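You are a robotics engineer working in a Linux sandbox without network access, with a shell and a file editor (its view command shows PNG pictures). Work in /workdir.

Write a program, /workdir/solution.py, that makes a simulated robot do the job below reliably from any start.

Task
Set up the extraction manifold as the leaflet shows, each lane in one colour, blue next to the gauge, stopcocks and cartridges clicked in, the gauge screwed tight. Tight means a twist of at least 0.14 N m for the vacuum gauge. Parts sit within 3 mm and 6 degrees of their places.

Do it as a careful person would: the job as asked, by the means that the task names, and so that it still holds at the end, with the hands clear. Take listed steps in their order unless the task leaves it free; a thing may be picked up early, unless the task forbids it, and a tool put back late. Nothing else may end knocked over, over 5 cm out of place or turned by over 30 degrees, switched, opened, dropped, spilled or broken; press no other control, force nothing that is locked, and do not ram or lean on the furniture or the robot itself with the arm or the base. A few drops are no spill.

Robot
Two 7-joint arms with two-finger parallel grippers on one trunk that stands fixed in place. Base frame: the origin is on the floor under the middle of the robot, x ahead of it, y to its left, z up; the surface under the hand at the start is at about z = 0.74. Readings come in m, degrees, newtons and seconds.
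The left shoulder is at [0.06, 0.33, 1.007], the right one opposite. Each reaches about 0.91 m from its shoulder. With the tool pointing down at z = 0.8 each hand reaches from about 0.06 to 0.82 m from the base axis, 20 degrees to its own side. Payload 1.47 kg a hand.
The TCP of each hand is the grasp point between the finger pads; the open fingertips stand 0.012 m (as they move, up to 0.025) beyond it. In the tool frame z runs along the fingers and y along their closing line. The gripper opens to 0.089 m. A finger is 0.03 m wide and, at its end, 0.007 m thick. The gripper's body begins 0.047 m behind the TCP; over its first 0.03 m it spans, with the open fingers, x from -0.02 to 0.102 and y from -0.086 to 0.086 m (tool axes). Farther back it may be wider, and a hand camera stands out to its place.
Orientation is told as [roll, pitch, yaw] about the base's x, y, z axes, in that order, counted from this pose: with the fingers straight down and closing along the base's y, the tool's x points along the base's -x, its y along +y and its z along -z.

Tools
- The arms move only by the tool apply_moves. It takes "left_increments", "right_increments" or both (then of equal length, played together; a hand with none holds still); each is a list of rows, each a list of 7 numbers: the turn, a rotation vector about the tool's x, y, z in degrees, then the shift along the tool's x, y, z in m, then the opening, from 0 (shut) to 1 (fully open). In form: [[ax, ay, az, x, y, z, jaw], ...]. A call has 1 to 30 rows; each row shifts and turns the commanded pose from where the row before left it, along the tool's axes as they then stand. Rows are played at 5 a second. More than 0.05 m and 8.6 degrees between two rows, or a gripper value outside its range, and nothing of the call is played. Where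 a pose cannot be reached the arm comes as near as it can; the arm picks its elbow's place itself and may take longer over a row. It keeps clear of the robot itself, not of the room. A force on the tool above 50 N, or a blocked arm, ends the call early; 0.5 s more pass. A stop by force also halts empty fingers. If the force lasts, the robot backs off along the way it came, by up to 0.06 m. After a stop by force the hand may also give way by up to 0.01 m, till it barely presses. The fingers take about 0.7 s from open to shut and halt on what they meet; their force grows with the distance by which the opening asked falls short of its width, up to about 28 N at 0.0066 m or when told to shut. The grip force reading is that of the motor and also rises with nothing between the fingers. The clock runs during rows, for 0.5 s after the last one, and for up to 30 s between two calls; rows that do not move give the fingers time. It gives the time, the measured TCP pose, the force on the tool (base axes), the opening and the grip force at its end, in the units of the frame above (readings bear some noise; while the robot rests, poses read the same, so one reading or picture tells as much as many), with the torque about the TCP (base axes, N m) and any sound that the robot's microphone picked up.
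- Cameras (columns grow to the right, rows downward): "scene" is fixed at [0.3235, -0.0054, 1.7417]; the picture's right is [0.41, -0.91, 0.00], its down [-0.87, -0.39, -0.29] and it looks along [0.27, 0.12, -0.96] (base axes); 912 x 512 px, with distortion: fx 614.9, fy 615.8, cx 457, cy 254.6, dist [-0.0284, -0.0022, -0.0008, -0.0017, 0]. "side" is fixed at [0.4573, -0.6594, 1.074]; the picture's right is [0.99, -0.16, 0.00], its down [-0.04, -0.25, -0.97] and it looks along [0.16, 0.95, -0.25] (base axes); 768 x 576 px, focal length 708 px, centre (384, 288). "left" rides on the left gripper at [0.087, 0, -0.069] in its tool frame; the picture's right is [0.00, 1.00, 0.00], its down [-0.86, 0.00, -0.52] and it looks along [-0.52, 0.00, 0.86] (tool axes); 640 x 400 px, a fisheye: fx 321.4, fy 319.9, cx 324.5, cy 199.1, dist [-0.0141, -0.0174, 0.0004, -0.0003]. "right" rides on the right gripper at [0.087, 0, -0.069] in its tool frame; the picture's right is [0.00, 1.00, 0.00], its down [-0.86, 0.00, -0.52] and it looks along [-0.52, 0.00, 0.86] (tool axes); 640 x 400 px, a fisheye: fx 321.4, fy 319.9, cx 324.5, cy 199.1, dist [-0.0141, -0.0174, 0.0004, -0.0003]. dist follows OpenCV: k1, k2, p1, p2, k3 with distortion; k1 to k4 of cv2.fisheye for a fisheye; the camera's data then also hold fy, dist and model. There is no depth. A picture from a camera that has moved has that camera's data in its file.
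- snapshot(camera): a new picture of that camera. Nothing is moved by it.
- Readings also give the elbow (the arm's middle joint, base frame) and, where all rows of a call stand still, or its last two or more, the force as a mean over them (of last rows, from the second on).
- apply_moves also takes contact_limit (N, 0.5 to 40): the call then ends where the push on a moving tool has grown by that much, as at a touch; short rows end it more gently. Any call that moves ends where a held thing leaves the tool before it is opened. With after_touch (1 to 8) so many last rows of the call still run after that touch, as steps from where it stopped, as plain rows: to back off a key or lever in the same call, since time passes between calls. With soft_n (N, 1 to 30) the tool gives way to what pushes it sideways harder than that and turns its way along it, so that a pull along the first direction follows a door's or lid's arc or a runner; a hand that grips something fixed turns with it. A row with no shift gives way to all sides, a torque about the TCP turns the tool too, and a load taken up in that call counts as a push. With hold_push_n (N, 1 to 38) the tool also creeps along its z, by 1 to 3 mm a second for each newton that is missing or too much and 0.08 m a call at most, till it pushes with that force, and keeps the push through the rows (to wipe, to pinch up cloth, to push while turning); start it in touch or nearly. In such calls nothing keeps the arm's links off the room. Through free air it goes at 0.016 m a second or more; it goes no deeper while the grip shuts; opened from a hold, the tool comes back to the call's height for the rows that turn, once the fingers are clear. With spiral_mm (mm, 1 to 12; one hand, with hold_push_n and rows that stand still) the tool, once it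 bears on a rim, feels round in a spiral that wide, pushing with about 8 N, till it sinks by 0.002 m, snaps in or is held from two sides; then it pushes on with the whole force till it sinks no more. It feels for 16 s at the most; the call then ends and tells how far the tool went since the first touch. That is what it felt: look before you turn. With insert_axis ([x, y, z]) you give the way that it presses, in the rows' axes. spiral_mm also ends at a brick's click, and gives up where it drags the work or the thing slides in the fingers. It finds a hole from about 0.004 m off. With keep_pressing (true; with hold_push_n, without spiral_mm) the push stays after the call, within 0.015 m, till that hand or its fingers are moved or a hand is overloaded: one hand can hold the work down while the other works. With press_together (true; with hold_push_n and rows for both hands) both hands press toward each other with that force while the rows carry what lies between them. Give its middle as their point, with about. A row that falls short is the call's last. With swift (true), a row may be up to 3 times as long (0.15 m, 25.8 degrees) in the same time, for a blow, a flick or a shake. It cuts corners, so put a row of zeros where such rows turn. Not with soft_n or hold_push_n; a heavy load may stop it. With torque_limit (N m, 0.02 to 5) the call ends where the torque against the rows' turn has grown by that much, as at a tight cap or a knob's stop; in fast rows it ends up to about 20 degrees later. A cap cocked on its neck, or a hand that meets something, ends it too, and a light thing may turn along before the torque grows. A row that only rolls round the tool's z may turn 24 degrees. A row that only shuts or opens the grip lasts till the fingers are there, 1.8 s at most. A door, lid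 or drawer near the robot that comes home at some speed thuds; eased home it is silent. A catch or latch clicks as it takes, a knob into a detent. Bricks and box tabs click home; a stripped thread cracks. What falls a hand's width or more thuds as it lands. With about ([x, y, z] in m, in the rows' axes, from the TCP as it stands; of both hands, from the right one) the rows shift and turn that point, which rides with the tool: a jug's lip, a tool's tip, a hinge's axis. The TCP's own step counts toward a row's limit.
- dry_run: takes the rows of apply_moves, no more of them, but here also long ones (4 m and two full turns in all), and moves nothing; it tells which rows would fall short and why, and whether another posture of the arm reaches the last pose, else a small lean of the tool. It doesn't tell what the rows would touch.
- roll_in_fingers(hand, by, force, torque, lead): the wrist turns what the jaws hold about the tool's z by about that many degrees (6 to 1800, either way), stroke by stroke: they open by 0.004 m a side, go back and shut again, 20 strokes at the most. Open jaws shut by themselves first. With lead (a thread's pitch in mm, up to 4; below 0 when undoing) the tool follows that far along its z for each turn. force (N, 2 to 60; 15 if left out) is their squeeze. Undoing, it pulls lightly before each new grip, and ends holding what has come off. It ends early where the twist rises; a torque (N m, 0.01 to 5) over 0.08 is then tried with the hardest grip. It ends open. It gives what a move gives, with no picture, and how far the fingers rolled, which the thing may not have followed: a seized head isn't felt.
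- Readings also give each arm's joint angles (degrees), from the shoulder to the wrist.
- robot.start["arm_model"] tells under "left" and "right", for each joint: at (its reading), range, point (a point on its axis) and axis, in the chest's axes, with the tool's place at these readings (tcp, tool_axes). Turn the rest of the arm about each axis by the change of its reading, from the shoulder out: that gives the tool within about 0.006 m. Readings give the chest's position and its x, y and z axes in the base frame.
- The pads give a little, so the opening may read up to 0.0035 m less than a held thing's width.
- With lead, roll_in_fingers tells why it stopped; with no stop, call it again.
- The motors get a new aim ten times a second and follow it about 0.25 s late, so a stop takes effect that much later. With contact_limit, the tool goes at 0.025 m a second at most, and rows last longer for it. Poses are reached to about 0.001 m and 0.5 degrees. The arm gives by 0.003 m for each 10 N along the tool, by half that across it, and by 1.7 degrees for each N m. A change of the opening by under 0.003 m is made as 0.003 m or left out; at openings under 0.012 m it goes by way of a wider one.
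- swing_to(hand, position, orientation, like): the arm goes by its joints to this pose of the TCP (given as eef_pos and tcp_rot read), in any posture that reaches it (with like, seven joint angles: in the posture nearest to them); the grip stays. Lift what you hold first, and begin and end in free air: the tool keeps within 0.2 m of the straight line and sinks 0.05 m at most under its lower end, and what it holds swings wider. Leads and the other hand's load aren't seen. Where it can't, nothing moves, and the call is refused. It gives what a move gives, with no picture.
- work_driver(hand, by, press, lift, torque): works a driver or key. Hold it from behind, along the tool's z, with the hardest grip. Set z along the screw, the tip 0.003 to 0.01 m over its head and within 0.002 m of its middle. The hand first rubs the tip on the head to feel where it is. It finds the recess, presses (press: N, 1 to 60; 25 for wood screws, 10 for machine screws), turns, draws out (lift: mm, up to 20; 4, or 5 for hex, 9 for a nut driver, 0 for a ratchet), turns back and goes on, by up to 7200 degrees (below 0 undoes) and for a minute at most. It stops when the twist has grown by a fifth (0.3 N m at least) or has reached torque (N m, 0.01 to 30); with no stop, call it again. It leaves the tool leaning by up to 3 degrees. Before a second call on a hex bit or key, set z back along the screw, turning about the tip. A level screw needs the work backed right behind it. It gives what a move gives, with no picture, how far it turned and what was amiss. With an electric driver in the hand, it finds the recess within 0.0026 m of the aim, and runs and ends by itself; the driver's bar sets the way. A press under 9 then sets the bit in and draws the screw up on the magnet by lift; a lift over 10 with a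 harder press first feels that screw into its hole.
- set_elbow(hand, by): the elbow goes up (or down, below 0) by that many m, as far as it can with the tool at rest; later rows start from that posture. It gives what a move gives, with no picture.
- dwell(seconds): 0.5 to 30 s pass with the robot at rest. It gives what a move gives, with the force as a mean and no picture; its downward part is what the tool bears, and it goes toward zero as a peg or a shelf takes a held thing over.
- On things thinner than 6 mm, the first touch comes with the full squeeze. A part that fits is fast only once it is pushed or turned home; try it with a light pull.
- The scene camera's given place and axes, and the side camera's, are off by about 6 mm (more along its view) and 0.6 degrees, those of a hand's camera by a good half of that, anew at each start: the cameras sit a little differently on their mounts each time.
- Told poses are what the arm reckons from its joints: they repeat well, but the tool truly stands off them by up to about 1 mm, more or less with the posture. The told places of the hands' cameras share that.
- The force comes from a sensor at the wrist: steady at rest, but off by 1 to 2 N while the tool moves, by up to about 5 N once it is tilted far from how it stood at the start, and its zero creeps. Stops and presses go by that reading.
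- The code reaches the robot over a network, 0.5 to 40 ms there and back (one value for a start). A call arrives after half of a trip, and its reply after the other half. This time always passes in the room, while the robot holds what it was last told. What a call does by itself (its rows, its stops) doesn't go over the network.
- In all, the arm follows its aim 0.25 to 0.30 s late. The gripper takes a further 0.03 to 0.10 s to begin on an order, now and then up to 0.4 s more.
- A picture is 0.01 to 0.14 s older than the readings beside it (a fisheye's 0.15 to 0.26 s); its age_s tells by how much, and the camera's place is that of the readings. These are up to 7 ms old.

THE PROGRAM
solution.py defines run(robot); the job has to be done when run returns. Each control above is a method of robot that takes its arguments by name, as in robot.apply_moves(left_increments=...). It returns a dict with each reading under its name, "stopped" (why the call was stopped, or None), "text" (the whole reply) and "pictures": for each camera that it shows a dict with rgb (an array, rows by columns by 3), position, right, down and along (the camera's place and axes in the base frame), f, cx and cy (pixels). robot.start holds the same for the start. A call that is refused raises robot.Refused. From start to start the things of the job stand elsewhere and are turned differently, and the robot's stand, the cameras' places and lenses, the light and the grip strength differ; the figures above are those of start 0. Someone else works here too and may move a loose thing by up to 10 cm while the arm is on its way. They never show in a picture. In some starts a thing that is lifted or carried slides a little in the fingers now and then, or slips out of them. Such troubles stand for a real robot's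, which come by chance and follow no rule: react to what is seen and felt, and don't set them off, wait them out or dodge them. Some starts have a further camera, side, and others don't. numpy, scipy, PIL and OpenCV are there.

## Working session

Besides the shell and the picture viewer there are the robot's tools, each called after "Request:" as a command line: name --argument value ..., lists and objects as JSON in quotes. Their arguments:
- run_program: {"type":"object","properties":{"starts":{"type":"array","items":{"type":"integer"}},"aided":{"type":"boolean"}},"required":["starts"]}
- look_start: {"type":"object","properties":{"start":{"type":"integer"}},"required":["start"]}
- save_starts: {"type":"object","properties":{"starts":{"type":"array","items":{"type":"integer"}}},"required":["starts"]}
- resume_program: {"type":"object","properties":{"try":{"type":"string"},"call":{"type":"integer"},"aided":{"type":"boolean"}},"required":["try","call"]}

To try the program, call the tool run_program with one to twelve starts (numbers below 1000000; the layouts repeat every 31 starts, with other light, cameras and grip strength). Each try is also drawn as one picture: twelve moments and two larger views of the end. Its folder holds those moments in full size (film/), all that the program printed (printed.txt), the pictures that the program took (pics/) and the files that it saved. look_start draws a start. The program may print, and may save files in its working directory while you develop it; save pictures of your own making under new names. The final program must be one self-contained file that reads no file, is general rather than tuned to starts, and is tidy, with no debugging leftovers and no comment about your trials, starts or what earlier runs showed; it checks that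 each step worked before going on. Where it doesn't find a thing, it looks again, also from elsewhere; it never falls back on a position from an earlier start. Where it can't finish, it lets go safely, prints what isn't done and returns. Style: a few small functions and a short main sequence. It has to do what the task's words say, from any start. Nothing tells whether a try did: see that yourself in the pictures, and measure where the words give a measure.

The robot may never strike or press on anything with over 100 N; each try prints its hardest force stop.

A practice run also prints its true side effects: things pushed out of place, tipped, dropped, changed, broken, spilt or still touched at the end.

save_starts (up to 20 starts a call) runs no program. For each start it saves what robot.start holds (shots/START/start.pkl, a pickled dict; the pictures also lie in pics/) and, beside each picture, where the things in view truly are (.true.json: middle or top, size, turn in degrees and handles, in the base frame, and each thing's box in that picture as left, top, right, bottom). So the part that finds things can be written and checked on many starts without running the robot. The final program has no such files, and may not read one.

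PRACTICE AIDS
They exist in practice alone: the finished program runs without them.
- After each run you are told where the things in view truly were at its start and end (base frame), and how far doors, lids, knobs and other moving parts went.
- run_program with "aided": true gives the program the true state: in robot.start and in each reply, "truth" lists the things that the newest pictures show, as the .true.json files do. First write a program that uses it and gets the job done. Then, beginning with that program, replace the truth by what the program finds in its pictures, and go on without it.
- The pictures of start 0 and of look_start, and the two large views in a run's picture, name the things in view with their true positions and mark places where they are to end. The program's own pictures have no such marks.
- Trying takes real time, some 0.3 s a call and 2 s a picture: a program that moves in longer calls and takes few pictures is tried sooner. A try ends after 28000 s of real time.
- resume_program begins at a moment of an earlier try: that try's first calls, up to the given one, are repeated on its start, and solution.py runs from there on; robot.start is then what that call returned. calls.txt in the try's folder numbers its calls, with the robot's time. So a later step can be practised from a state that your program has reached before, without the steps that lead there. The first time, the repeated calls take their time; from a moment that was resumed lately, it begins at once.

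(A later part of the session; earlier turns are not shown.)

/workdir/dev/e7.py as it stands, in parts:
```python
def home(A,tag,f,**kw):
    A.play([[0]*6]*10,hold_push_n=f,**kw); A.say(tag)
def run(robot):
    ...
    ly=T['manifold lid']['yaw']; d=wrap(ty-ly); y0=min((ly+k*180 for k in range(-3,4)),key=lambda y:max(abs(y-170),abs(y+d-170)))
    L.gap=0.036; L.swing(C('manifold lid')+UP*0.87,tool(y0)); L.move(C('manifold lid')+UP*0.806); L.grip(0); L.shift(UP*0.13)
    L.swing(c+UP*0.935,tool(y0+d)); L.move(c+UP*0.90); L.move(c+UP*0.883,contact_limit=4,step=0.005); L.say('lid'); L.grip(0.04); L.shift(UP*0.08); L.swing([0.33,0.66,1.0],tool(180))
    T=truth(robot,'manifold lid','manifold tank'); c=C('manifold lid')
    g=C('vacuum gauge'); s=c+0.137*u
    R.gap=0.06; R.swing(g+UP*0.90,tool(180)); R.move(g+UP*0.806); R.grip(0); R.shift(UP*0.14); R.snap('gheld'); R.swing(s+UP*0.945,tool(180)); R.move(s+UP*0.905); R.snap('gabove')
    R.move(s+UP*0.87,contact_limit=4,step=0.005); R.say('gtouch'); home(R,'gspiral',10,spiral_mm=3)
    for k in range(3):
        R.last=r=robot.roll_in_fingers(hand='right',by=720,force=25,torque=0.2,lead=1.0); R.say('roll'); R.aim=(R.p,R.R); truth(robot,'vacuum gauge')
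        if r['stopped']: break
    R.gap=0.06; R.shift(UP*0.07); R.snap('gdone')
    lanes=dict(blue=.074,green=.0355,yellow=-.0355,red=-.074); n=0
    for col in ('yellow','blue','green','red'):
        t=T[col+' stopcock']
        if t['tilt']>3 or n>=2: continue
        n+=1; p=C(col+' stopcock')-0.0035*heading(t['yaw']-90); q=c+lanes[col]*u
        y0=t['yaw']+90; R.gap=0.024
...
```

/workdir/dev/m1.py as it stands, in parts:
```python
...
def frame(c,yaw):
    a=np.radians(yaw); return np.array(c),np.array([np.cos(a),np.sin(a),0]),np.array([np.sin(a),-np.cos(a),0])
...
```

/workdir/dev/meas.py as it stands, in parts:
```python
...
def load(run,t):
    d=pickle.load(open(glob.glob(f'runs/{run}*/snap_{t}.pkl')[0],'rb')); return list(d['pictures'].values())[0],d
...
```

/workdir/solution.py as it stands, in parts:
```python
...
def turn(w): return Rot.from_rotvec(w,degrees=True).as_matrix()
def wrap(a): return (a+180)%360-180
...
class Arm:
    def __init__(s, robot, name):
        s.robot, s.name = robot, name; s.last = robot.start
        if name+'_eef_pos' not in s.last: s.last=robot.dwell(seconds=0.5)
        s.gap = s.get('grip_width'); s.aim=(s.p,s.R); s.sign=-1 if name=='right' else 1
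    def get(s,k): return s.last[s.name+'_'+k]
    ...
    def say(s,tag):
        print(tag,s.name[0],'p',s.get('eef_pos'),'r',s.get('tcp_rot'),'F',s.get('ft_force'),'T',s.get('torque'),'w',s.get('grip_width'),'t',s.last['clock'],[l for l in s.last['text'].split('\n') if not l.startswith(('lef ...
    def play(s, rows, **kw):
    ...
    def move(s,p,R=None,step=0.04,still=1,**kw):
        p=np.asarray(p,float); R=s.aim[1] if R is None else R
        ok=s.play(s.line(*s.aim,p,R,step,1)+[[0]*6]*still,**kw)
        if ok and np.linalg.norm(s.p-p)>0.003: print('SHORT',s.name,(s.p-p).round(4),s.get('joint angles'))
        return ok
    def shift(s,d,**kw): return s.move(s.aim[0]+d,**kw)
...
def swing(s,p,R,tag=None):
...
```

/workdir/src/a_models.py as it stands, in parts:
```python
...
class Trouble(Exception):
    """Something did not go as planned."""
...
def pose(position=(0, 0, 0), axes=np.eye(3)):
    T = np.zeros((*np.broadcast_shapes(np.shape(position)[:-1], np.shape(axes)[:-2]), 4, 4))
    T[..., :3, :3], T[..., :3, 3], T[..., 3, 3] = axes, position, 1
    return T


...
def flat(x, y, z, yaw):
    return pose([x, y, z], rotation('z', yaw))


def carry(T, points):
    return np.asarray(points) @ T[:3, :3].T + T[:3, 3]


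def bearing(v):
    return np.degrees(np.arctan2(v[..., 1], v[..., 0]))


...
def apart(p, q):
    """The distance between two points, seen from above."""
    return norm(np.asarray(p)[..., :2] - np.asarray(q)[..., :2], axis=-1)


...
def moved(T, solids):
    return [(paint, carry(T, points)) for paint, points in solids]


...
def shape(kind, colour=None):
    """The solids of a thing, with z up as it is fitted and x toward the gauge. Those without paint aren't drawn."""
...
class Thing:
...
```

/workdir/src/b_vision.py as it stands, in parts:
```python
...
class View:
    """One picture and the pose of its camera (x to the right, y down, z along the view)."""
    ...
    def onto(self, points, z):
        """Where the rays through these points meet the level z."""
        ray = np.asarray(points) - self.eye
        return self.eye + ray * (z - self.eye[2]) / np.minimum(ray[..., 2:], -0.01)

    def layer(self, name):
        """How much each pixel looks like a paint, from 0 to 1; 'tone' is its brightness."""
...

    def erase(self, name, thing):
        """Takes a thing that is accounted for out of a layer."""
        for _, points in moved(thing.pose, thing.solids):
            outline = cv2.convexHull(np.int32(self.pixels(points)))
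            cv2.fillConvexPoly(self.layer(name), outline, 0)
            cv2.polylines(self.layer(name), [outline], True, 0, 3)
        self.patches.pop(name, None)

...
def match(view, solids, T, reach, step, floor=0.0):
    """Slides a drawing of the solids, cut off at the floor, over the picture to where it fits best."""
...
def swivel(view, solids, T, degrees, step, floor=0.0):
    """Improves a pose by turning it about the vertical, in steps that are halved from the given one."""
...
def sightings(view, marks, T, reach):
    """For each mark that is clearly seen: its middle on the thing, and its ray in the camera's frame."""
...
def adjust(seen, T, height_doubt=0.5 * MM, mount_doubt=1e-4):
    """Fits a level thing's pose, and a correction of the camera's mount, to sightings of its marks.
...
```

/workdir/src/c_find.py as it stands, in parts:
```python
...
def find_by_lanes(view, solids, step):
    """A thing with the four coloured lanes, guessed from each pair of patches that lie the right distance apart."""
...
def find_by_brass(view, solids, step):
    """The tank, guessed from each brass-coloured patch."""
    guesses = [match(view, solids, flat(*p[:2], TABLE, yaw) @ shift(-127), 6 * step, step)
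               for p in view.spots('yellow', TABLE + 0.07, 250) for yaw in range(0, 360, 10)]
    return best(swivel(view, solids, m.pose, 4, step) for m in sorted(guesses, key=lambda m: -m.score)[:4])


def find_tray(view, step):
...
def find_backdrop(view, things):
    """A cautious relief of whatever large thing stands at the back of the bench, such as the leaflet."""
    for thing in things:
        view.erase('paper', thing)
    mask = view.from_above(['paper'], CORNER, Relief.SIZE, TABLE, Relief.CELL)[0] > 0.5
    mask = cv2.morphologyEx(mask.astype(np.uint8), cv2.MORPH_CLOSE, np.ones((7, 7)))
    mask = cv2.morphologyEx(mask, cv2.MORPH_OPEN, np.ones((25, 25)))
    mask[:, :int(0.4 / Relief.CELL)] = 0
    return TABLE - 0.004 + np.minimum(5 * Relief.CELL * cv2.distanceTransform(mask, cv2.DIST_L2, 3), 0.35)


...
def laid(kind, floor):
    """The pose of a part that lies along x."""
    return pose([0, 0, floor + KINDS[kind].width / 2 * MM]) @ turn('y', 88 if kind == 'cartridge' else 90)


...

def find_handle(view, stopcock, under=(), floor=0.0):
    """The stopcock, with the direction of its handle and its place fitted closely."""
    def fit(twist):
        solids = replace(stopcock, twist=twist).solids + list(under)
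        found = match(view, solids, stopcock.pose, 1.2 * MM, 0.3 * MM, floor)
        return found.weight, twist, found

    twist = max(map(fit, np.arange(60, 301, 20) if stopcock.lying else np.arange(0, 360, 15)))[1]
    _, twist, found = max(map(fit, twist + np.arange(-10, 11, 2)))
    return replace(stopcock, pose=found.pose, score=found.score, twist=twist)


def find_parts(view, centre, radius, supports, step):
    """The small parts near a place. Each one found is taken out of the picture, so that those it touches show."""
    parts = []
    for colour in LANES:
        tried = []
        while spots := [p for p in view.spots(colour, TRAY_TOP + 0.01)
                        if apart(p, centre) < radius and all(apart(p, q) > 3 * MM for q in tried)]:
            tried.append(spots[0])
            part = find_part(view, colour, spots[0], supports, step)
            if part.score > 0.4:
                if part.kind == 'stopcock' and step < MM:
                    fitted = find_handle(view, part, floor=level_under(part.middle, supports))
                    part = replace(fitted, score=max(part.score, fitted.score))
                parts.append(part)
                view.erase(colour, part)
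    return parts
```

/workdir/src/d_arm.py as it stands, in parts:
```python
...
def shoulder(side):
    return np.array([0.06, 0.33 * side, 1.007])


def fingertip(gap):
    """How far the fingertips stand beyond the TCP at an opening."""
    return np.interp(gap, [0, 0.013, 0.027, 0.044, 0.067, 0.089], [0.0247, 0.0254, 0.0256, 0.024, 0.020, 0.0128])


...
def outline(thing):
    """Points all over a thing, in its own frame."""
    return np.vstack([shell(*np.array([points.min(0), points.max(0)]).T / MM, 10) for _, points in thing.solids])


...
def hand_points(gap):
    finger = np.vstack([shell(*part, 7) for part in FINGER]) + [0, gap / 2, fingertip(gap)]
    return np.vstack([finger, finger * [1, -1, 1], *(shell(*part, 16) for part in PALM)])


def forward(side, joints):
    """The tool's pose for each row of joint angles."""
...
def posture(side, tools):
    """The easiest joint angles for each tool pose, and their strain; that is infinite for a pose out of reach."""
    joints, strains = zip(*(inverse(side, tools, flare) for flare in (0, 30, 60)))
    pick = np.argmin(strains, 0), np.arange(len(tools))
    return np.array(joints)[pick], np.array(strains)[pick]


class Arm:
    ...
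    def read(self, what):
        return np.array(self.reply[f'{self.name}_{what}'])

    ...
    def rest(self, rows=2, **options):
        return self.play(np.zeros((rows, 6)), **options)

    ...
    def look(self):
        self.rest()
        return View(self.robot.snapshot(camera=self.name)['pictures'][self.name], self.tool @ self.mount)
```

```bash
cd /workdir; cat > src/e_plan.py <<'E'


# ---------------------------------------------------------------- planning

Plan = namedtuple('Plan', 'tool gap held cost')  # where the hand grips, how wide it opens, the thing's pose in it


class Relief:
    """The heights of all that stands on the bench."""
    CELL, SIZE = 1.5 * MM, (600, 860)

    def __init__(self, backdrop, things):
        heights = np.zeros_like(backdrop)
        solids = [points for thing in things for _, points in moved(thing.pose, thing.solids)]
        for points in sorted(solids, key=lambda points: points[:, 2].max()):
            hull = cv2.convexHull(np.int32((points[:, :2] - CORNER) / self.CELL * 16))
            cv2.fillConvexPoly(heights, hull, points[:, 2].max(), cv2.LINE_8, 4)
        self.grown = {0: np.maximum(heights, backdrop)}

    def above(self, points, margin=0):
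        """How far points lie over the relief, once that is widened by a margin (mm)."""
        if margin not in self.grown:
            disc = cv2.getStructuringElement(cv2.MORPH_ELLIPSE, (2 * round(margin * MM / self.CELL) + 1,) * 2)
            self.grown[margin] = cv2.dilate(self.grown[0], disc)
        col, row = (np.clip((points[..., k] - CORNER[k]) / self.CELL + 0.5, 0, self.SIZE[k] - 1).astype(int) for k in (0, 1))
        return points[..., 2] - self.grown[margin][row, col]

    def clearance(self, poses, points, margin):
        """For each pose, the least height over the relief of the points that ride with it."""
        batches = np.array_split(poses, len(poses) // 200 + 1)
        return np.hstack([self.above(points @ T[:, :3, :3].transpose(0, 2, 1) + T[:, None, :3, 3], margin).min(1) for T in batches])

    def lifted(self, tools, points, least=0.0):
        """The tool poses, raised until the points are well clear."""
        return shift(z=np.maximum(least, 0.02 - self.clearance(tools, points, 12)) / MM) @ tools

    def hides(self, point, tools):
        """Whether something stands between a point and the hand's camera."""
        eyes = (tools @ CAMERA)[:, None, :3, 3]
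        return self.above(point + np.linspace(0.05, 0.6, 20)[:, None] * (eyes - point)).min(1) < 0


def aimed(point, heading, tilt=0):
    """A tool at a point, fingers down, its camera toward the heading; a tilt raises the camera's side."""
    return pose(point) @ turn('z', np.add(heading, 180)) @ DOWN @ turn('y', tilt)


def grid(*axes):
    return [a.ravel() for a in np.meshgrid(*axes)]


def effort(arm, tools, gaps, relief):
    """How awkward it is to come down to each tool pose; infinite if out of reach, or if the hand would touch."""
    cost, gaps = np.full(len(tools), np.inf), np.broadcast_to(np.round(gaps, 3), len(tools))
    level = np.abs(tools[:, 2, 1]) < 0.1
    if level.any():
        cost[level] = (posture(arm.side, tools[level])[1] + posture(arm.side, shift(z=90) @ tools[level])[1]) / 2
    for gap in set(gaps[np.isfinite(cost)]):
        for margin, penalty in ((1.5, np.inf), (3, 2), (6, 1)):
            these = np.isfinite(cost) & (gaps == gap)
            cost[these] += np.where(relief.clearance(tools[these], hand_points(gap), margin) < MM, penalty, 0)
    return cost


def detour(arm, tools):
    """A small cost for the way that the joints have to go."""
    return np.abs(posture(arm.side, tools)[0] - arm.read('joint angles')).max(-1) / 90


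def legs(side, start, end):
    """The stops into which a swing by the joints is cut so that each leg keeps near its straight line."""
    way = forward(side, np.linspace(start, end, 21))[:, :3, 3]
    if norm(way - np.linspace(way[0], way[-1], 21), axis=-1).max() < 0.12 and way[:, 2].min() > way[[0, -1], 2].min() - 0.03:
        return [end]
    return legs(side, start, (start + end) / 2) + legs(side, (start + end) / 2, end)


def travel(arm, goal, relief):
    """Swings the arm to a pose in free air, by a way that clears the relief."""
    start, ((end,), (strain,)) = arm.read('joint angles'), posture(arm.side, goal[None])
    if np.isinf(strain):
        raise Trouble(f'a place is out of the {arm.name} arm\'s reach')
    for lift, lead in itertools.product((0, 3, 6, 10, 15, 22, 30), (0.5, 0.2, 0)):
        stops = [start + share * (end - start) - [0, lift, 0, 0, 0, 0, 0] for share in sorted({lead, 1 - lead}) if lift]
        pairs = list(itertools.pairwise([start, *stops, end]))
        way = forward(arm.side, np.vstack([np.linspace(a, b, 40) for a, b in pairs]))
        clearance = relief.clearance(way, arm.points, 8)
        if clearance.min() > min(0.012, clearance[0] - MM):
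            *stops, _ = [stop for a, b in pairs for stop in legs(arm.side, a, b)]
            for stop in stops:
                arm.swing(stop, forward(arm.side, stop[None])[0])
            return arm.swing(end, goal)
    raise Trouble(f'the {arm.name} arm finds no free way')


def rise(arm, relief):
    """Draws the hand straight up until it and its load are clear."""
    arm.move(relief.lifted(arm.tool[None], arm.points, 0.02)[0], step=0.015)


def hold_point(thing):
    """The point of a thing that the pads centre on, and how far they reach below it."""
    kind = KINDS[thing.kind]
    if thing.lying:
        return thing.at(kind.waist), kind.width / 2 * MM
    return thing.at(kind.top - 8 if thing.pose[2, 2] > 0 else 12), 8 * MM


def grasps(thing):
    """Ways to grip a thing from above: tool poses, openings, costs, and whether the thing then sits true."""
    point, below = hold_point(thing)
    body = np.vstack([points for _, points in moved(thing.pose, thing.solids[-1:] if thing.kind in ('rack', 'lid') else thing.solids)])
    along = bearing(thing.pose[:3, 2]) if thing.lying else bearing(thing.pose[:3, 0]) + (thing.twist or 0)
    for angle, tilt, slide, room in itertools.product(range(0, 360, 15), range(-30, 61, 10), (0, -10, 10), (0.012, 0.006)):
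        skew = abs(wrap(2 * angle)) / 2
        cost, true = abs(tilt) / 10 + abs(slide) / 4 + 1.5 * (room < 0.01), True
        if thing.lying:
            cost, true = cost + (4 if skew == 90 else skew / 10), skew == 0 and abs(tilt) <= 20
            if 45 < skew < 90:
                continue
        elif thing.kind == 'stopcock':
            cost += 0 if skew <= 15 else skew / 10 if skew <= 45 else np.inf
        elif thing.kind in ('rack', 'lid'):
            cost += (90 - skew) / 15 + 3 * abs(slide)
        elif thing.kind == 'gauge' and (tilt or slide):
            continue
        across = turn('z', along + angle)[:3, 1]
        span = (body - point) @ across
        gap = min(np.ptp(span) + room, OPEN)
        sin, cos = np.sin(np.radians(abs(tilt))), np.cos(np.radians(tilt))
        x = slide * MM - np.sign(tilt) * max(0.015 - below / (2 * sin + 1e-9), 0)
        depth = (below - (0.015 + np.sign(tilt) * x) * sin) / cos
        if abs(x) < 0.012 and depth > 0:
            reach = fingertip(np.ptp(span) if thing.lying else gap) - depth
            tool = aimed(point + across * (span.min() + span.max()) / 2, along + angle, tilt) @ pose([-x, 0, -reach])
            yield tool, gap, cost, true


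def in_hand(tool, thing, true):
    """The thing's pose in the tool's frame, once the fingers have centred it."""
    held = inv(tool) @ thing.pose
    return pose([0, -carry(inv(tool), hold_point(thing)[0])[1] * true, 0]) @ held


def release_gap(thing):
    return (KINDS[thing.kind].width + (12 if thing.kind != 'stopcock' else 8)) * MM


def choose_grasp(arm, thing, goals, relief, exact):
    """The easiest grasp with which the arm can also put the thing at one of the goals (poses and their costs)."""
    tools, gaps, costs, true = map(np.array, zip(*grasps(thing)))
    costs = np.where(true | (not exact), costs, np.inf)
    able = np.isfinite(costs)
    costs[able] += effort(arm, tools[able], gaps[able], relief) + detour(arm, tools[able])
    costs += 3 * relief.hides(thing.middle, shift(z=70) @ tools)
    plan = Plan(None, None, None, np.inf)
    for k in np.argsort(costs)[:120]:
        if costs[k] >= plan.cost:
            break
        held = in_hand(tools[k], thing, true[k])
        poses, extra = goals(held)
        total = costs[k] + np.min(extra + effort(arm, poses @ inv(held), release_gap(thing) if exact else gaps[k], relief))
        if total < plan.cost:
            plan = Plan(tools[k], gaps[k], held, total)
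    return plan


def free_spot(relief, arm, near, radius):
    """A free place on the bench in the arm's easy reach."""
    x, y = grid(np.arange(0.34, 0.75, 0.015), np.arange(-0.45, 0.5, 0.015))
    spots = np.stack([x, y, np.full_like(x, TABLE)], -1)
    rim = np.vstack([rod(None, 0, 0, r)[1][:24] for r in np.arange(radius, 0, -12)])
    cost = apart(spots, near) + 3 * np.maximum(np.abs(apart(spots, shoulder(arm.side)) - 0.53) - 0.07, 0)
    return spots[np.argmin(cost + 10 * (relief.clearance(pose(spots), rim, 9) < 0))]
E
cat > src/f_bench.py <<'E'


# ---------------------------------------------------------------- what is known of the bench

def seat(kind, colour=None):
    """Where a thing belongs, in the tank's frame."""
    return shift(137 if kind == 'gauge' else LANES.get(colour, 0), 0, KINDS[kind].seat)


def lanes_of(kind):
    return [(ring if kind == 'rack' else port)(colour) for colour in LANES]


class Bench:
    def __init__(self, robot):
        self.robot, self.left, self.right = robot, Arm(robot, 'left'), Arm(robot, 'right')
        self.tank = self.tray = self.scene = None
        self.loose, self.fitted = [], []  # the poses of fitted things are in the tank's frame
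        self.backdrop = np.full(Relief.SIZE[::-1], TABLE - 0.004, np.float32)
        self.scene_error = np.zeros(3)

    def has(self, kind, colour=None):
        return any((thing.kind, thing.colour) == (kind, colour) for thing in self.fitted)

    def known(self, kind, colour=None):
        return max((t for t in self.loose if (t.kind, t.colour) == (kind, colour)), key=lambda t: t.score, default=None)

    def manifold(self):
        return [self.tank] + [replace(t, pose=self.tank.pose @ t.pose) for t in self.fitted] if self.tank else []

    def relief(self, without=()):
        things = [t for t in (self.tray, *self.loose) if t and t not in without]
        return Relief(self.backdrop, things + ([] if self.tank in without else self.manifold()))

    def stack(self, colour):
        """The solids that show in one lane of the manifold, in the tank's frame."""
        base, kinds = ('lid', PARTS[1:]) if self.has('lid') else ('rack', PARTS[:1])
        solids = moved(seat(base), (port if base == 'lid' else ring)(colour))
        return solids + [s for t in self.fitted if t.colour == colour and t.kind in kinds for s in moved(t.pose, t.solids)]

    def marks(self, kind):
        """The marks by which the seat for a kind of thing is measured."""
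        if not self.has('rack'):
            return [[foot] for foot in FEET] + [BRASS]
        if kind in PARTS:
            return [self.stack(colour) for colour in LANES if not self.has(kind, colour)]
        return [self.stack(colour) for colour in LANES] + [BRASS] * 2

    def park(self, arm):
        goal = aimed([0.33, 0.66 * arm.side, 1.0], 0)
        if apart(arm.tool[:3, 3], goal[:3, 3]) > 0.02:
            travel(arm, goal, self.relief())

    def use(self, arm):
        self.park(self.right if arm is self.left else self.left)
        return arm

    def survey(self):
        """Parks the arms and finds everything anew, roughly, in the scene picture."""
        self.park(self.left)
        self.park(self.right)
        picture = self.robot.snapshot(camera='scene')['pictures']['scene']
        axes = np.array([picture['right'], picture['down'], picture['along']]).T
        view = self.scene = View(picture, pose(picture['position'] - self.scene_error, axes))
        step, held = 1.5 * MM, [arm.load.kind for arm in (self.left, self.right) if arm.load]
        lanes = [solid for colour in LANES for solid in self.stack(colour)]
        tank = find_by_brass(view, BRASS + (lanes if self.has('rack') else FEET), step)
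        tray = find_tray(view, 2 * MM)
        if min(tank.score, tray.score) < 0.3:
            raise Trouble('the tank or the tray is not to be seen')
        self.tank, self.tray, self.loose = Thing('tank', None, tank.pose), Thing('tray', None, tray.pose), []
        for kind in ('rack', 'lid', 'gauge'):
            if not self.has(kind) and kind not in held:
                found = self.spot_large(view, kind, step)
                self.loose += [Thing(kind, None, found.pose, found.score)] * int(found.score > 0.4)
        self.backdrop = find_backdrop(view, [self.tray, *self.loose, *self.manifold()])
        self.observe(view, [0.6, 0], 0.5, 1.2 * MM)
        log('survey', *[f'{t}@{t.middle.round(3)}' for t in self.loose], f'tank {tank.score:.2f} tray {tray.score:.2f}')  #dev

    def spot_large(self, view, kind, step):
        if kind != 'gauge':
            return find_by_lanes(view, shape(kind), step)
        found = match(view, shape(kind), pose([*self.tray.pose[:2, 3], TRAY_TOP]), 0.13, 1.5 * MM)
        return match(view, shape(kind), found.pose, 3 * MM, step)

    def observe(self, view, centre, radius, step=0.7 * MM):
        """Updates the tray and the small parts near a place from a picture. Returns the parts seen."""
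        tray = swivel(view, self.tray.solids, self.tray.pose, 2, 1.5 * MM)
        if tray.score > 0.35:
            self.tray.pose = tray.pose
        for thing in self.manifold() + [t for t in self.loose if t.kind not in PARTS]:
            for colour in LANES:
                view.erase(colour, [solid for solid in moved(thing.pose, thing.solids) if solid[0] == colour])
        supports = [self.tray] + [t for t in self.manifold() if t.kind == 'lid']
        backdrop = Relief(self.backdrop, [])
        seen = find_parts(view, lambda p: apart(p, centre) < radius and backdrop.above(p) > -0.03, supports, step)
        for part in seen:
            part.score *= 1 if step < MM else 0.5
        self.loose = [old for old in self.loose if not any(same_patch(view, old, new) for new in seen)] + seen
        return seen

    def look_at(self, arm, point, ahead=0, height=90, headings=np.arange(0, 360, 15), costs=0, then=None):
        """Takes a picture with the point so many mm ahead of the tool toward the camera, and below it."""
        relief = self.relief()
        heading, tilt = grid(headings, [-20, -10, 0, 10, 20, 30, 40])
        tools = relief.lifted(aimed(point, heading, tilt) @ shift(-ahead, 0, -height), arm.points)
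        joints, strain = posture(arm.side, tools)
        way = np.abs(joints - (arm.read('joint angles') if then is None else then)).max(-1)
        cost = strain + np.abs(tilt) / 7 + way / 90 + np.resize(costs, len(tools)) + 20 * norm(tools[:, :3, 3] - point, axis=-1)
        cost += 4 * relief.hides(point + [0, 0, 0.01], tools)
        travel(arm, tools[np.argmin(cost)], relief)
        return arm.look()

    def calibrate(self, arm, thing, marks):
        """Measures how the hand's camera sits, from three sides of the rack's rings. Returns where they are."""
        T, centre = thing.pose, carry(thing.pose, [0, 0, marks[0][0][1][0, 2]])
        outward = bearing(centre - shoulder(arm.side))
        views = [self.look_at(arm, centre, 25, 110, outward + angle + np.array([-15, 0, 15])) for angle in (-100, 0, 100)]
        seen = [s for view in views for s in sightings(view, marks, T, 0.025)]
        T, mount, agreeing = adjust(seen, T, 0.2 * MM, 1)
        log('calibrate', arm.name, agreeing, len(seen), mount[:3, 3] / MM, Rotation.from_matrix(mount[:3, :3]).as_rotvec(degrees=True))  #dev
        if agreeing < max(8, len(seen) - 1):
            raise Trouble(f'the {arm.name} camera does not see the rack clearly')
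        arm.mount = arm.mount @ mount
        return T

    def measure(self, arm, kind=None, then=None):
        """Measures where the manifold stands, by the marks for a kind of thing. Returns the picture."""
        marks = self.marks(kind)
        for _ in range(3):
            T = self.tank.pose
            middle = np.mean([points.mean(0) for mark in marks for _, points in mark], 0)
            point = carry(T, [middle[0] / 2, 0, 0.12 if self.has('lid') else 0.06])
            angles = np.array([-120, -105, -90, -75, -60, 60, 75, 90, 105, 120])
            view = self.look_at(arm, point, 50, 70, bearing(T[:3, 0]) + angles, np.abs(np.abs(angles) - 90) / 10, then)
            seen = sightings(view, marks, T, 0.02 if self.has('rack') or self.tank.score == 0 else 0.008)
            T, _, agreeing = adjust(seen, T)
            log('measure', kind, agreeing, len(seen), len(marks), (inv(self.tank.pose) @ T)[:3, 3] / MM, check=('tank', T))  #dev
            if agreeing > len(marks) / 2:
                self.tank.pose = flat(*T[:2, 3], TABLE, bearing(T[:3, 0]))
                return view
            self.survey()
        raise Trouble('the manifold is not to be seen clearly')

    def sweep(self, arm, enough=lambda: False):
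        """Looks over the tray from both its ends, and at each part seen only roughly."""
        along = bearing(self.tray.pose[:3, 0])
        for end in (-1, 1):
            point = carry(self.tray.pose, [0.05 * end, 0, 0.04])
            self.observe(self.look_at(arm, point, -10, 150), point, 0.17)
        for part in [t for t in self.loose if t.kind in PARTS and t.score < 0.45]:
            if part in self.loose and not enough():
                self.loose.remove(part)
                self.observe(self.look_at(arm, part.middle), part.middle, 0.06)

    def find(self, arm, kind, colour):
        """Where a loose thing is. If that isn't known, it is looked for from several places."""
        if not self.known(kind, colour):
            self.survey()
            if kind in PARTS:
                self.sweep(arm)
        places = self.scene.spots(colour, TRAY_TOP, 8) if colour else []
        places += [carry(self.tray.pose, [x, y, 0.04]) for x in (-0.06, 0.06) for y in (-0.06, 0.06)] * bool(colour)
        for point in places:
            if not self.known(kind, colour) and Relief(self.backdrop, []).above(point) > 0 and apart(point, shoulder(arm.side)) < 0.9:
                self.observe(self.look_at(arm, point), point, 0.1)
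        if not self.known(kind, colour):
            raise Trouble(f'{Thing(kind, colour)} is not to be found')
        return self.known(kind, colour)

    def confirm(self, view, thing):
        """The thing as a close picture shows it, or None if it isn't there."""
        self.loose.remove(thing)
        if thing.kind in PARTS:
            seen = [t for t in self.observe(view, view.onto(thing.middle, TRAY_TOP + 0.01), 0.07)
                    if (t.kind, t.colour) == (thing.kind, thing.colour)]
            return max(seen, key=lambda t: t.score, default=None)
        if thing.kind == 'gauge':
            score, T, _ = match(view, thing.solids, match(view, thing.solids, thing.pose, 0.03, MM).pose, 2 * MM, 0.4 * MM)
        else:
            marks = lanes_of(thing.kind)
            T, _, agreeing = adjust(sightings(view, marks, thing.pose, 0.025), thing.pose)
            score, T = (agreeing > 2) * 1.0, flat(*T[:2, 3], TABLE, bearing(T[:3, 0]))
        if score > 0.5:
            self.loose.append(replace(thing, pose=T, score=score))
            return self.loose[-1]


def same_patch(view, old, new):
    """Whether two sightings of one colour lie at the same spot of a picture."""
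    return old.colour == new.colour and apart(view.onto(old.middle, new.middle[2]), new.middle) < 0.014
E
cat > src/g_task.py <<'E'


# ---------------------------------------------------------------- the job

def seats(bench, thing):
    """The poses in which a thing may be fitted, as a function of how it is held, with their costs."""
    T = bench.tank.pose @ seat(thing.kind, thing.colour)
    spins = np.arange(0, 360, 10) if thing.kind not in ('rack', 'lid') else np.zeros(1)

    def goals(held):
        if thing.kind != 'stopcock':
            return T @ turn('z', spins), 0
        return T @ turn('z', spins), np.abs(wrap(spins + handle_in(held, thing) + 90)) / 60
    return goals


def handle_in(held, stopcock):
    """Where a stopcock's handle points once it is gripped; fingers that close across its axis roll it upward."""
    return bearing(-held[2, :2]) if abs(held[2, 2]) < 0.5 else stopcock.twist or 0


def clearings(bench, arm, thing, relief):
    """The poses in which a thing may be put down for a better grip, in the same form as its seats."""
    spot = free_spot(relief, arm, thing.middle, 55 if thing.kind in PARTS else 125)
    yaws = np.arange(0, 360, 20)
    if thing.kind not in PARTS:
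        return lambda held: (pose(spot) @ turn('z', yaws), 0)
    yaw, roll = grid(yaws, [0] if thing.lying else np.arange(0, 360, 15))
    lying = pose([*spot[:2], 0]) @ turn('z', yaw) @ laid(thing.kind, TABLE) @ shift(z=-KINDS[thing.kind].top / 2)
    return lambda held: (lying @ turn('z', roll), np.abs(wrap(yaw - bearing(spot - shoulder(bench.right.side)))) / 40)


def plan_for(bench, arm, thing):
    """An arm, a grasp and the goals for a thing: its seats if they can be reached, or else a clear place."""
    relief = bench.relief([thing])
    goals = seats(bench, thing)
    plan = choose_grasp(arm, thing, goals, relief, True)
    if plan.cost < 16:
        return arm, plan, None
    for helper in sorted((bench.left, bench.right), key=lambda other: other is not arm) if thing.kind != 'gauge' else ():
        goals = clearings(bench, helper, thing, relief)
        aside = choose_grasp(helper, thing, goals, relief, False)
        if aside.cost < plan.cost - 4:
            return helper, aside, goals
    if np.isinf(plan.cost):
        raise Trouble(f'{thing} cannot be gripped where it is')
    return arm, plan, None


def grip(bench, arm, thing, plan):
    """Comes down on a thing, grips it, and lifts it clear."""
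    relief, touch = bench.relief([thing]), thing.lying and plan.gap < 0.04
    arm.gap = plan.gap
    arm.move(pose([0, 0, arm.tool[2, 3] - plan.tool[2, 3]]) @ plan.tool)
    arm.move(shift(z=-2 if touch else 1) @ plan.tool, step=0.005, contact_limit=2.5 if touch else 4)
    miss = arm.tool[:3, 3] - plan.tool[:3, 3]
    log('descended', miss / MM, arm.reply['stopped'])  #dev
    if miss[2] > 4 * MM:
        rise(arm, bench.relief())
        raise Trouble(f'the fingers met something on their way to {thing}')
    width = arm.grip(0)
    log('gripped', thing, width, plan.gap)  #dev
    if width < (KINDS[thing.kind].width - 4.5) * MM:
        arm.grip(plan.gap)
        rise(arm, bench.relief())
        raise Trouble(f'the fingers missed {thing}')
    bench.loose.remove(thing)
    arm.load = replace(thing, pose=pose(-miss @ plan.tool[:3, :3] * [1, 0, 1]) @ plan.held)
    arm.source = arm.tool
    rise(arm, relief)


def put_down(bench, arm, tool, gap):
    """Lowers the load to a tool pose, or until it rests, and lets go."""
    relief = bench.relief()
    travel(arm, relief.lifted(tool[None], arm.points)[0], relief)
    arm.move(shift(z=-3) @ tool, step=0.005, contact_limit=3)
    thing, arm.load = replace(arm.load, pose=tool @ arm.load.pose, twist=None), None
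    arm.grip(gap)
    bench.loose.append(thing)
    rise(arm, bench.relief())


def take(bench, arm, kind, colour):
    """Picks a thing up with a grip that lets it be fitted, moving it to a clear place first if need be."""
    for _ in range(8):
        thing = bench.find(arm, kind, colour)
        hand, plan, goals = plan_for(bench, arm, thing)
        relief = bench.relief()
        bench.use(hand).gap = plan.gap
        travel(hand, relief.lifted(plan.tool[None], hand_points(round(plan.gap, 3)), 0.05)[0], relief)
        hidden = bench.relief([thing]).hides(thing.middle, hand.tool[None])[0]
        seen = bench.confirm(hand.look(), thing)
        log('hover', thing, plan.cost, hidden, seen and (seen.score, (seen.middle - thing.middle) / MM, seen.twist), check=seen)  #dev
        if hidden and not seen:
            bench.loose.append(seen := thing)
        if not seen:
            continue
        mover, closer, goals = plan_for(bench, arm, seen)
        way = inv(plan.tool) @ closer.tool
        log('plan', mover.name, closer.cost, 'aside' if goals else 'direct', closer.gap, closer.tool[:3, 0], closer.tool[:3, 2])  #dev
        if mover is hand and norm(way[:3, 3]) < 0.025 and np.trace(way[:3, :3]) > 2.7:
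            grip(bench, hand, seen, closer)
            if not goals:
                return
            poses, costs = goals(hand.load.pose)
            tools = poses @ inv(hand.load.pose)
            costs = costs + effort(hand, tools, closer.gap, bench.relief()) + detour(hand, tools)
            put_down(bench, hand, tools[np.argmin(costs)], closer.gap)
    raise Trouble(f'{Thing(kind, colour)} could not be picked up')


def seat_pose(bench, arm):
    """The easiest tool pose with which the load sits in its seat."""
    poses, costs = seats(bench, arm.load)(arm.load.pose)
    tools = poses @ inv(arm.load.pose)
    costs = costs + effort(arm, tools, release_gap(arm.load), bench.relief()) + detour(arm, tools)
    if np.isinf(costs.min()):
        raise Trouble(f'the seat of {arm.load} cannot be reached')
    return tools[np.argmin(costs)]


def check_hold(arm, view):
    """Measures how the rack or the lid hangs in the fingers."""
    T = arm.tool @ arm.load.pose
    T, _, agreeing = adjust(sightings(view, lanes_of(arm.load.kind), T, 0.015), T, 5 * MM)
    log('in hand', agreeing, (inv(arm.load.pose) @ inv(arm.tool) @ T)[:3, 3] / MM, wrap(bearing(T[:3, 0]) - bearing((arm.tool @ arm.load.pose)[:3, 0])))  #dev
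    if agreeing > 2:
        arm.load.pose = inv(arm.tool) @ T


def insert(bench, arm):
    """Sets the load into its seat with a light push, feeling for the hole if it meets the rim."""
    thing, entry = arm.load, KINDS[arm.load.kind].entry
    for _ in range(3):
        view = bench.measure(arm, thing.kind, posture(arm.side, seat_pose(bench, arm)[None])[0][0])
        if thing.kind in ('rack', 'lid'):
            check_hold(arm, view)
        tool, relief = seat_pose(bench, arm), bench.relief()
        travel(arm, relief.lifted(tool[None], arm.points)[0], relief)
        arm.rest(1)
        arm.move(shift(z=entry + 6) @ tool, step=0.005, contact_limit=4)
        log('above', (arm.tool - tool)[:3, 3] / MM, arm.reply['stopped'], check='held')  #dev
        arm.move(shift(z=-6) @ tool, step=0.002 if entry < 20 else 0.004, contact_limit=4)
        short = (arm.tool[2, 3] - tool[2, 3]) / MM
        log('lowered', (arm.tool - tool)[:3, 3] / MM, arm.reply['stopped'], arm.read('ft_force'), arm.heard)  #dev
        if short > 3.5:
            arm.rest(hold_push_n=8, spiral_mm=4, insert_axis=(-arm.tool[2, :3]).tolist())
            log('spiral', (arm.tool - tool)[:3, 3] / MM, arm.reply['stopped'], arm.read('ft_force'), arm.heard)  #dev
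            short = (arm.tool[2, 3] - tool[2, 3]) / MM
        if short < 3.5:
            return
        rise(arm, relief)
    raise Trouble(f'{thing} does not go into its seat')


def click(arm):
    """Presses the held part home. Returns whether it was heard to click."""
    for force in (24, 32):
        if 'snap' not in arm.heard:
            arm.move(shift(z=-force / 2) @ arm.tool, step=0.001, contact_limit=force)
            log('press', arm.tool[:3, 3], arm.reply['stopped'], arm.read('ft_force'), arm.heard)  #dev
    return 'snap' in arm.heard


def let_go(bench, arm):
    """Leaves the load in its seat."""
    thing, arm.load = arm.load, None
    arm.grip(release_gap(thing))
    bench.fitted.append(Thing(thing.kind, thing.colour, seat(thing.kind, thing.colour)))
    rise(arm, bench.relief())


def turn_handle(bench, arm, colour, facing):
    """Grips a stopcock that rests in its port from above and turns its handle away from the hose barb."""
    stopcock = bench.fitted[-1]
    for _ in range(6):
        T = bench.tank.pose @ stopcock.pose
        yaw, angles = bearing(T[:3, 0]), np.arange(-30, 31, 15)
        view = bench.look_at(arm, carry(T, [0, 0, 0.01]), 0, 65, yaw + facing + angles, np.abs(angles) / 15)
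        seen = find_handle(view, replace(stopcock, pose=match(view, stopcock.solids + PORT_BELOW(colour), T, 0.012, 0.5 * MM).pose), PORT_BELOW(colour))
        log('handle', facing, seen.twist, seen.score, (seen.pose - T)[:3, 3] / MM, check=seen)  #dev
        if seen.score < 0.5:
            raise Trouble(f'{stopcock} does not stand in its port')
        facing = seen.twist
        if abs(wrap(yaw + facing - bearing(arm.tool[:3, 0]))) > 50:
            continue
        skew, spin = grid([0, -10, 10, -20, 20, 180], wrap(-90 - facing) * np.array([1, 0.5]))
        start = aimed(seen.at(8 + fingertip(0.02) / MM), yaw + facing + skew)
        end = start @ turn('z', -spin)
        relief = Relief(bench.backdrop, bench.manifold()[:-1])
        winding = np.abs(posture(arm.side, end)[0] - posture(arm.side, start)[0]).max(-1) > np.abs(spin) + 20
        cost = effort(arm, start, 0.02, relief) + effort(arm, end, 0.02, relief) + np.minimum(np.abs(skew), 20) / 10
        k = np.argmin(cost + 50 * winding + 20 * (np.arange(12) > 5))
        log('turn', skew[k], spin[k], cost)  #dev
        arm.gap = 0.02
        travel(arm, relief.lifted(start[k][None], hand_points(0.02), 0.03)[0], bench.relief())
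        arm.rest(1)
        arm.move(start[k], step=0.005, contact_limit=4)
        if abs(arm.grip(0) - 0.013) > 0.003:
            raise Trouble(f'the fingers missed {stopcock}')
        if abs(spin[k]) > 2:
            arm.move(arm.tool @ turn('z', -spin[k]))
        facing += spin[k]
        if abs(spin[k]) < 40 and k < 6:
            return
        arm.grip(0.02)
        rise(arm, bench.relief())
    raise Trouble(f'the handle of {stopcock} could not be turned')


def PORT_BELOW(colour):
    return [rod(colour, -8, -0.5, 7.5)]


def tighten(arm):
    for _ in range(4):
        stopped = arm.call('roll_in_fingers', hand=arm.name, by=720, force=25, torque=0.2, lead=1.0)
        log('roll', stopped, arm.tool[:3, 3])  #dev
        if stopped and 'torque asked' in stopped:
            return
    raise Trouble('the gauge does not get tight')


def fit(bench, kind, colour=None):
    arm = bench.use(bench.left if kind in ('rack', 'lid') else bench.right)
    take(bench, arm, kind, colour)
    arm.heard = ''
    insert(bench, arm)
    if kind == 'gauge':
        load, arm.load = arm.load, None
        tighten(arm)
        arm.load = load
    if kind == 'cartridge':
        log('clicked', click(arm))  #dev
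    facing = kind == 'stopcock' and bearing((inv(bench.tank.pose) @ arm.tool @ arm.load.pose)[:3, 0]) + handle_in(arm.load.pose, arm.load)
    let_go(bench, arm)
    if kind == 'stopcock':
        turn_handle(bench, arm, colour, facing)
        log('clicked', click(arm))  #dev
        arm.grip(0.02)
        rise(arm, bench.relief())
    log('FITTED', kind, colour, check=Thing(kind, colour, bench.tank.pose @ seat(kind, colour)))  #dev


def work_poses(tank):
    """Tool poses that the right hand needs at a tank: upright over both ends, and level from a side at both ends."""
    yaw = bearing(tank[:3, 0])
    upright = [[aimed(carry(tank, [x, 0, 0.17]), yaw + angle) for angle in range(0, 360, 90)] for x in (-0.074, 0.137)]
    level = [[aimed(carry(tank, [x, 0, 0.136]), yaw + angle, 90) @ shift(z=-19) for angle in (-100, -80, 80, 100)]
             for x in (-0.074, 0.074)]
    return np.array(upright + level)


def tank_route(bench):
    """The shifts by which the tank goes, in one or two straight legs, to where both arms work on it with ease."""
    T, relief = bench.tank.pose, bench.relief([bench.tank])
    x, y = grid(np.arange(-0.45, 0.1, 0.015), np.arange(-0.3, 0.3, 0.015))
    ways = np.stack([x, y, 0 * x], -1)
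    ways = ways[T[0, 3] + x > 0.36]
    body = outline(bench.tank)

    def free(shifts, margin):
        return relief.clearance(pose(shifts) @ T, body, margin) > 0

    def straight(a, b):
        line = np.linspace(a, b, 25)
        return np.all(free(line, 6) | (norm(line, axis=-1) < 0.012))

    ways = np.vstack([np.zeros(3), ways[free(ways, 9)]])
    tools = pose(ways)[:, None, None] @ work_poses(T)
    cost = effort(bench.right, tools.reshape(-1, 4, 4), 0.026, relief).reshape(tools.shape[:3]).min(-1).sum(-1)
    reach = [apart(ways + T[:3, 3], shoulder(side)) for side in (-1, 1)]
    cost += 30 * np.maximum(reach[0] - 0.56, 0) + 60 * np.maximum(reach[1] - 0.6, 0) + 2 * ~free(ways, 30)
    cost += 3 * norm(ways, axis=-1) + 3 * np.any(ways, axis=-1)
    starts = [way for way in ways[1::5] if straight(np.zeros(3), way)]
    for goal in ways[np.argsort(cost)[:np.isfinite(cost).sum()]]:
        log('tank goal', goal + T[:3, 3], cost.min(), cost[0])  #dev
        if not goal.any() or straight(np.zeros(3), goal):
            return [goal] * bool(goal.any())
        for via in sorted(starts, key=lambda via: norm(via) + norm(goal - via))[:40]:
            if straight(via, goal):
                return [via, goal]
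    raise Trouble('there is no free place for the tank')


def bring_near(bench):
    """Draws the tank by one of its long walls to where both arms reach it."""
    arm = bench.use(bench.left)
    bench.measure(arm)
    route = tank_route(bench)
    if not route:
        return
    T, relief, gap = bench.tank.pose, bench.relief(), 0.019
    side, heading, tilt = grid([-1, 1], [0, 180], [-20, -10, 0, 10, 20])
    walls = carry(T, np.outer(side, [0, 0.0386, 0]) + [0, 0, 0.085])
    tools = aimed(walls, bearing(T[:3, 0]) + heading, tilt) @ shift(z=-8)
    cost = effort(arm, tools, gap, relief) + sum(posture(arm.side, pose(way) @ tools)[1] for way in route)
    cost += np.abs(tilt) / 5 + detour(arm, tools) - 3 * side * (T[:3, 1] @ route[0]) / norm(route[0])
    tool, arm.gap = tools[np.argmin(cost)], gap
    travel(arm, relief.lifted(tool[None], arm.points)[0], relief)
    arm.rest(1)
    arm.move(tool, step=0.005, contact_limit=4)
    if arm.tool[2, 3] > tool[2, 3] + 5 * MM or not 0.004 < arm.grip(0) < 0.01:
        raise Trouble('the fingers missed the wall of the tank')
    for way in [np.zeros(3)] + route:
        arm.move(pose(way + [0, 0, 0.008]) @ tool, step=0.012)
        log('drag', arm.tool[:3, 3], arm.read('ft_force'), arm.read('grip_width'), arm.reply['stopped'])  #dev
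    arm.move(pose(route[-1]) @ tool, step=0.002)
    arm.grip(gap)
    bench.tank.pose = pose(route[-1]) @ T
    rise(arm, bench.relief())
    bench.measure(arm)


def run(robot):
    bench = Bench(robot)
    bench.survey()
    rack = bench.find(bench.left, 'rack', None)
    T = bench.calibrate(bench.left, rack, lanes_of('rack'))
    bench.scene_error = (rack.pose - T)[:3, 3] * [1, 1, 0]
    for thing in (bench.tank, bench.tray, *bench.loose):
        thing.pose = pose(-bench.scene_error) @ thing.pose
    fit(bench, 'rack')
    bring_near(bench)
    bench.tank.pose = bench.calibrate(bench.use(bench.right), bench.tank, bench.marks('tube'))
    bench.sweep(bench.right)
    for colour in LANES:
        fit(bench, 'tube', colour)
    fit(bench, 'lid')
    fit(bench, 'gauge')
    for kind, colour in itertools.product(('stopcock', 'cartridge'), LANES):
        fit(bench, kind, colour)
    bench.park(bench.right)
E
python3 - <<'E'
s=open('/workdir/src/b_vision.py').read()
s=s.replace('''    def erase(self, name, thing):
        """Takes a thing that is accounted for out of a layer."""
        for _, points in moved(thing.pose, thing.solids):''','''    def erase(self, name, solids):
        """Takes solids that are accounted for out of a layer."""
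        for _, points in solids:''')
open('/workdir/src/b_vision.py','w').write(s)
s=open('/workdir/src/c_find.py').read()
s=s.replace("view.erase('paper', thing)","view.erase('paper', moved(thing.pose, thing.solids))").replace("view.erase(colour, part)","view.erase(colour, moved(part.pose, part.solids))")
s=s.replace("def find_parts(view, centre, radius, supports, step):","def find_parts(view, wanted, supports, step):").replace("if apart(p, centre) < radius and all(","if wanted(p) and all(").replace("The small parts near a place.","The small parts at the wanted places.")
open('/workdir/src/c_find.py','w').write(s)
E
cat > dev/z_log.py <<'E'


# ---- development wrapper
import pickle, time, traceback, os
np.set_printoptions(precision=3, suppress=True, linewidth=200)
NAMES = {'tube': 'collection tube', 'rack': 'tube rack', 'lid': 'manifold lid', 'tank': 'manifold tank', 'gauge': 'vacuum gauge'}
MID = {'tube': 34, 'stopcock': 8.5, 'cartridge': 29, 'rack': 38, 'lid': 28, 'gauge': 18, 'tank': 55}
DEV = {'file': None, 'robot': None, 'clock': 0, 'truth': {}, 'n': 0, 'tape': [], 'bench': None, 'pic': 0}

def true_error(thing):
    t = DEV['truth'].get(((thing.colour + ' ') if thing.colour else '') + NAMES.get(thing.kind, thing.kind))
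    if not t: return ''
    c = carry(thing.pose, [0.024 * (thing.kind == 'tank'), 0, MID[thing.kind] * MM])
    return ' [err %s yaw %.1f tilt %s]' % (((c - t['centre']) / MM).round(1), wrap(bearing(thing.pose[:3, 0]) + (thing.twist or 0) - t['yaw']), t['tilt'])

def log(*words, check=None):
    text = ' '.join('%.3f' % w if isinstance(w, float) else str(w) for w in words).replace('np.float64', '').replace('np.float32', '').replace('array', '')
    if isinstance(check, tuple): check = Thing(check[0], None, check[1])
    if isinstance(check, Thing): text += true_error(check)
    print('%5.0f #%d p%d %s' % (DEV['clock'], DEV['n'], DEV['pic'], text), file=DEV['file'], flush=True)

class Taped:
    def __init__(self, robot): self._r, self.start, self.Refused = robot, robot.start, robot.Refused
    def __getattr__(self, name):
        def call(**kw):
            DEV['n'] += 1
            try: reply = getattr(self._r, name)(**kw)
            except self.Refused as e:
                DEV['tape'].append((name, kw, str(e))); log('REFUSED', name, e); raise
            DEV['tape'].append((name, kw, reply)); DEV['clock'] = reply.get('clock', DEV['clock'])
            if name == 'snapshot': DEV['pic'] += 1
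            if reply.get('truth'): DEV['truth'].update({t['name']: t for t in reply['truth']})
            if 'hold_push_n' in kw or name == 'roll_in_fingers' or reply.get('stopped') and 'contact_limit' not in kw:
                log('   text:', [l for l in reply['text'].split('\n') if not l.startswith(('left', 'right', 'chest', 'clock'))])
            return reply
        return call

main_run = run
def run(robot):
    DEV['file'] = open('log.txt', 'w'); t0 = time.process_time()
    try: main_run(Taped(robot))
    except Exception:
        log(traceback.format_exc()); print(traceback.format_exc()[-500:])
    finally:
        log('END cpu', time.process_time() - t0)
        if not hasattr(robot, 'offline'): pickle.dump((dict(robot.start), DEV['tape']), open('tape.pkl', 'wb'))
E
cat > dev/build.py <<'E'
import glob,sys,re
src=''.join(open(f).read() for f in sorted(glob.glob('/workdir/src/[a-y]_*.py')))
if 'final' in sys.argv: src=''.join(l for l in src.splitlines(True) if not l.rstrip().endswith('#dev'))
else: src+=open('/workdir/dev/z_log.py').read()
open('/workdir/solution.py','w').write(src); compile(src,'solution.py','exec'); print(len(src.splitlines()),'lines')
E
python3 dev/build.py
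```

```text
1354 lines
```

Request:
run_program --starts '[0]' --aided true

```text
start 0: the program ran to its end; ended at 20 s after 12 calls; force stops 0; side effects: none; picture: runs/011_start0/film.png
truly, at the start (base frame, m): manifold tank middle [0.683, 0.221, 0.795], turned -73.0 degrees; tube rack middle [0.44, 0.191, 0.778], turned 114.0 degrees; manifold lid middle [0.688, 0.467, 0.768], turned 28.0 degrees; red collection tube middle [0.685, -0.082, 0.78], turned 90.0 degrees; yellow collection tube middle [0.593, -0.083, 0.78], turned 90.0 degrees; green collection tube middle [0.731, -0.082, 0.78], turned 90.0 degrees; blue collection tube middle [0.639, -0.083, 0.78], turned 90.0 degrees; red stopcock middle [0.635, -0.003, 0.77], turned -90.0 degrees; red cartridge middle [0.639, -0.043, 0.781], turned 90.0 degrees; yellow stopcock middle [0.727, -0.002, 0.77], turned -90.0 degrees; yellow cartridge middle [0.581, -0.154, 0.748], turned 67.0 degrees; green stopcock middle [0.676, 0.032, 0.745], turned 114.0 degrees; green cartridge middle [0.593, -0.043, 0.781], turned 90.0 degrees; blue stopcock middle [0.553, 0.049, 0.745], turned 129.0 degrees; blue cartridge middle [0.64, -0.158, 0.748], turned -104.0 degrees; vacuum gauge middle [0.543, -0.044, 0.78], turned -90.0 degrees
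truly, at the end (base frame, m): manifold tank middle [0.683, 0.221, 0.795], turned -73.0 degrees; tube rack middle [0.44, 0.191, 0.778], turned 114.0 degrees; manifold lid middle [0.688, 0.467, 0.768], turned 28.0 degrees; red collection tube middle [0.685, -0.082, 0.78], turned 90.0 degrees; yellow collection tube middle [0.593, -0.083, 0.78], turned 90.0 degrees; green collection tube middle [0.731, -0.082, 0.78], turned 90.0 degrees; blue collection tube middle [0.639, -0.083, 0.78], turned 90.0 degrees; red stopcock middle [0.635, -0.003, 0.77], turned -90.0 degrees; red cartridge middle [0.639, -0.043, 0.781], turned 90.0 degrees; yellow stopcock middle [0.727, -0.002, 0.77], turned -90.0 degrees; yellow cartridge middle [0.581, -0.154, 0.748], turned 67.0 degrees; green stopcock middle [0.676, 0.032, 0.745], turned 114.0 degrees; green cartridge middle [0.593, -0.043, 0.781], turned 90.0 degrees; blue stopcock middle [0.553, 0.049, 0.745], turned 129.0 degrees; blue cartridge middle [0.64, -0.158, 0.748], turned -104.0 degrees; vacuum gauge middle [0.543, -0.044, 0.78], turned -90.0 degrees
Traceback (most recent call last):
  File "solution.py", line 1349, in run
    try: main_run(Taped(robot))
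         ~~~~~~~~^^^^^^^^^^^^^^
  File "solution.py", line 1294, in run
    T = bench.calibrate(bench.left, rack, lanes_of('rack'))
  File "solution.py", line 906, in calibrate
    raise Trouble(f'the {arm.name} camera does not see the rack clearly')
<run_path>.Trouble: the left camera does not see the rack clearly
```

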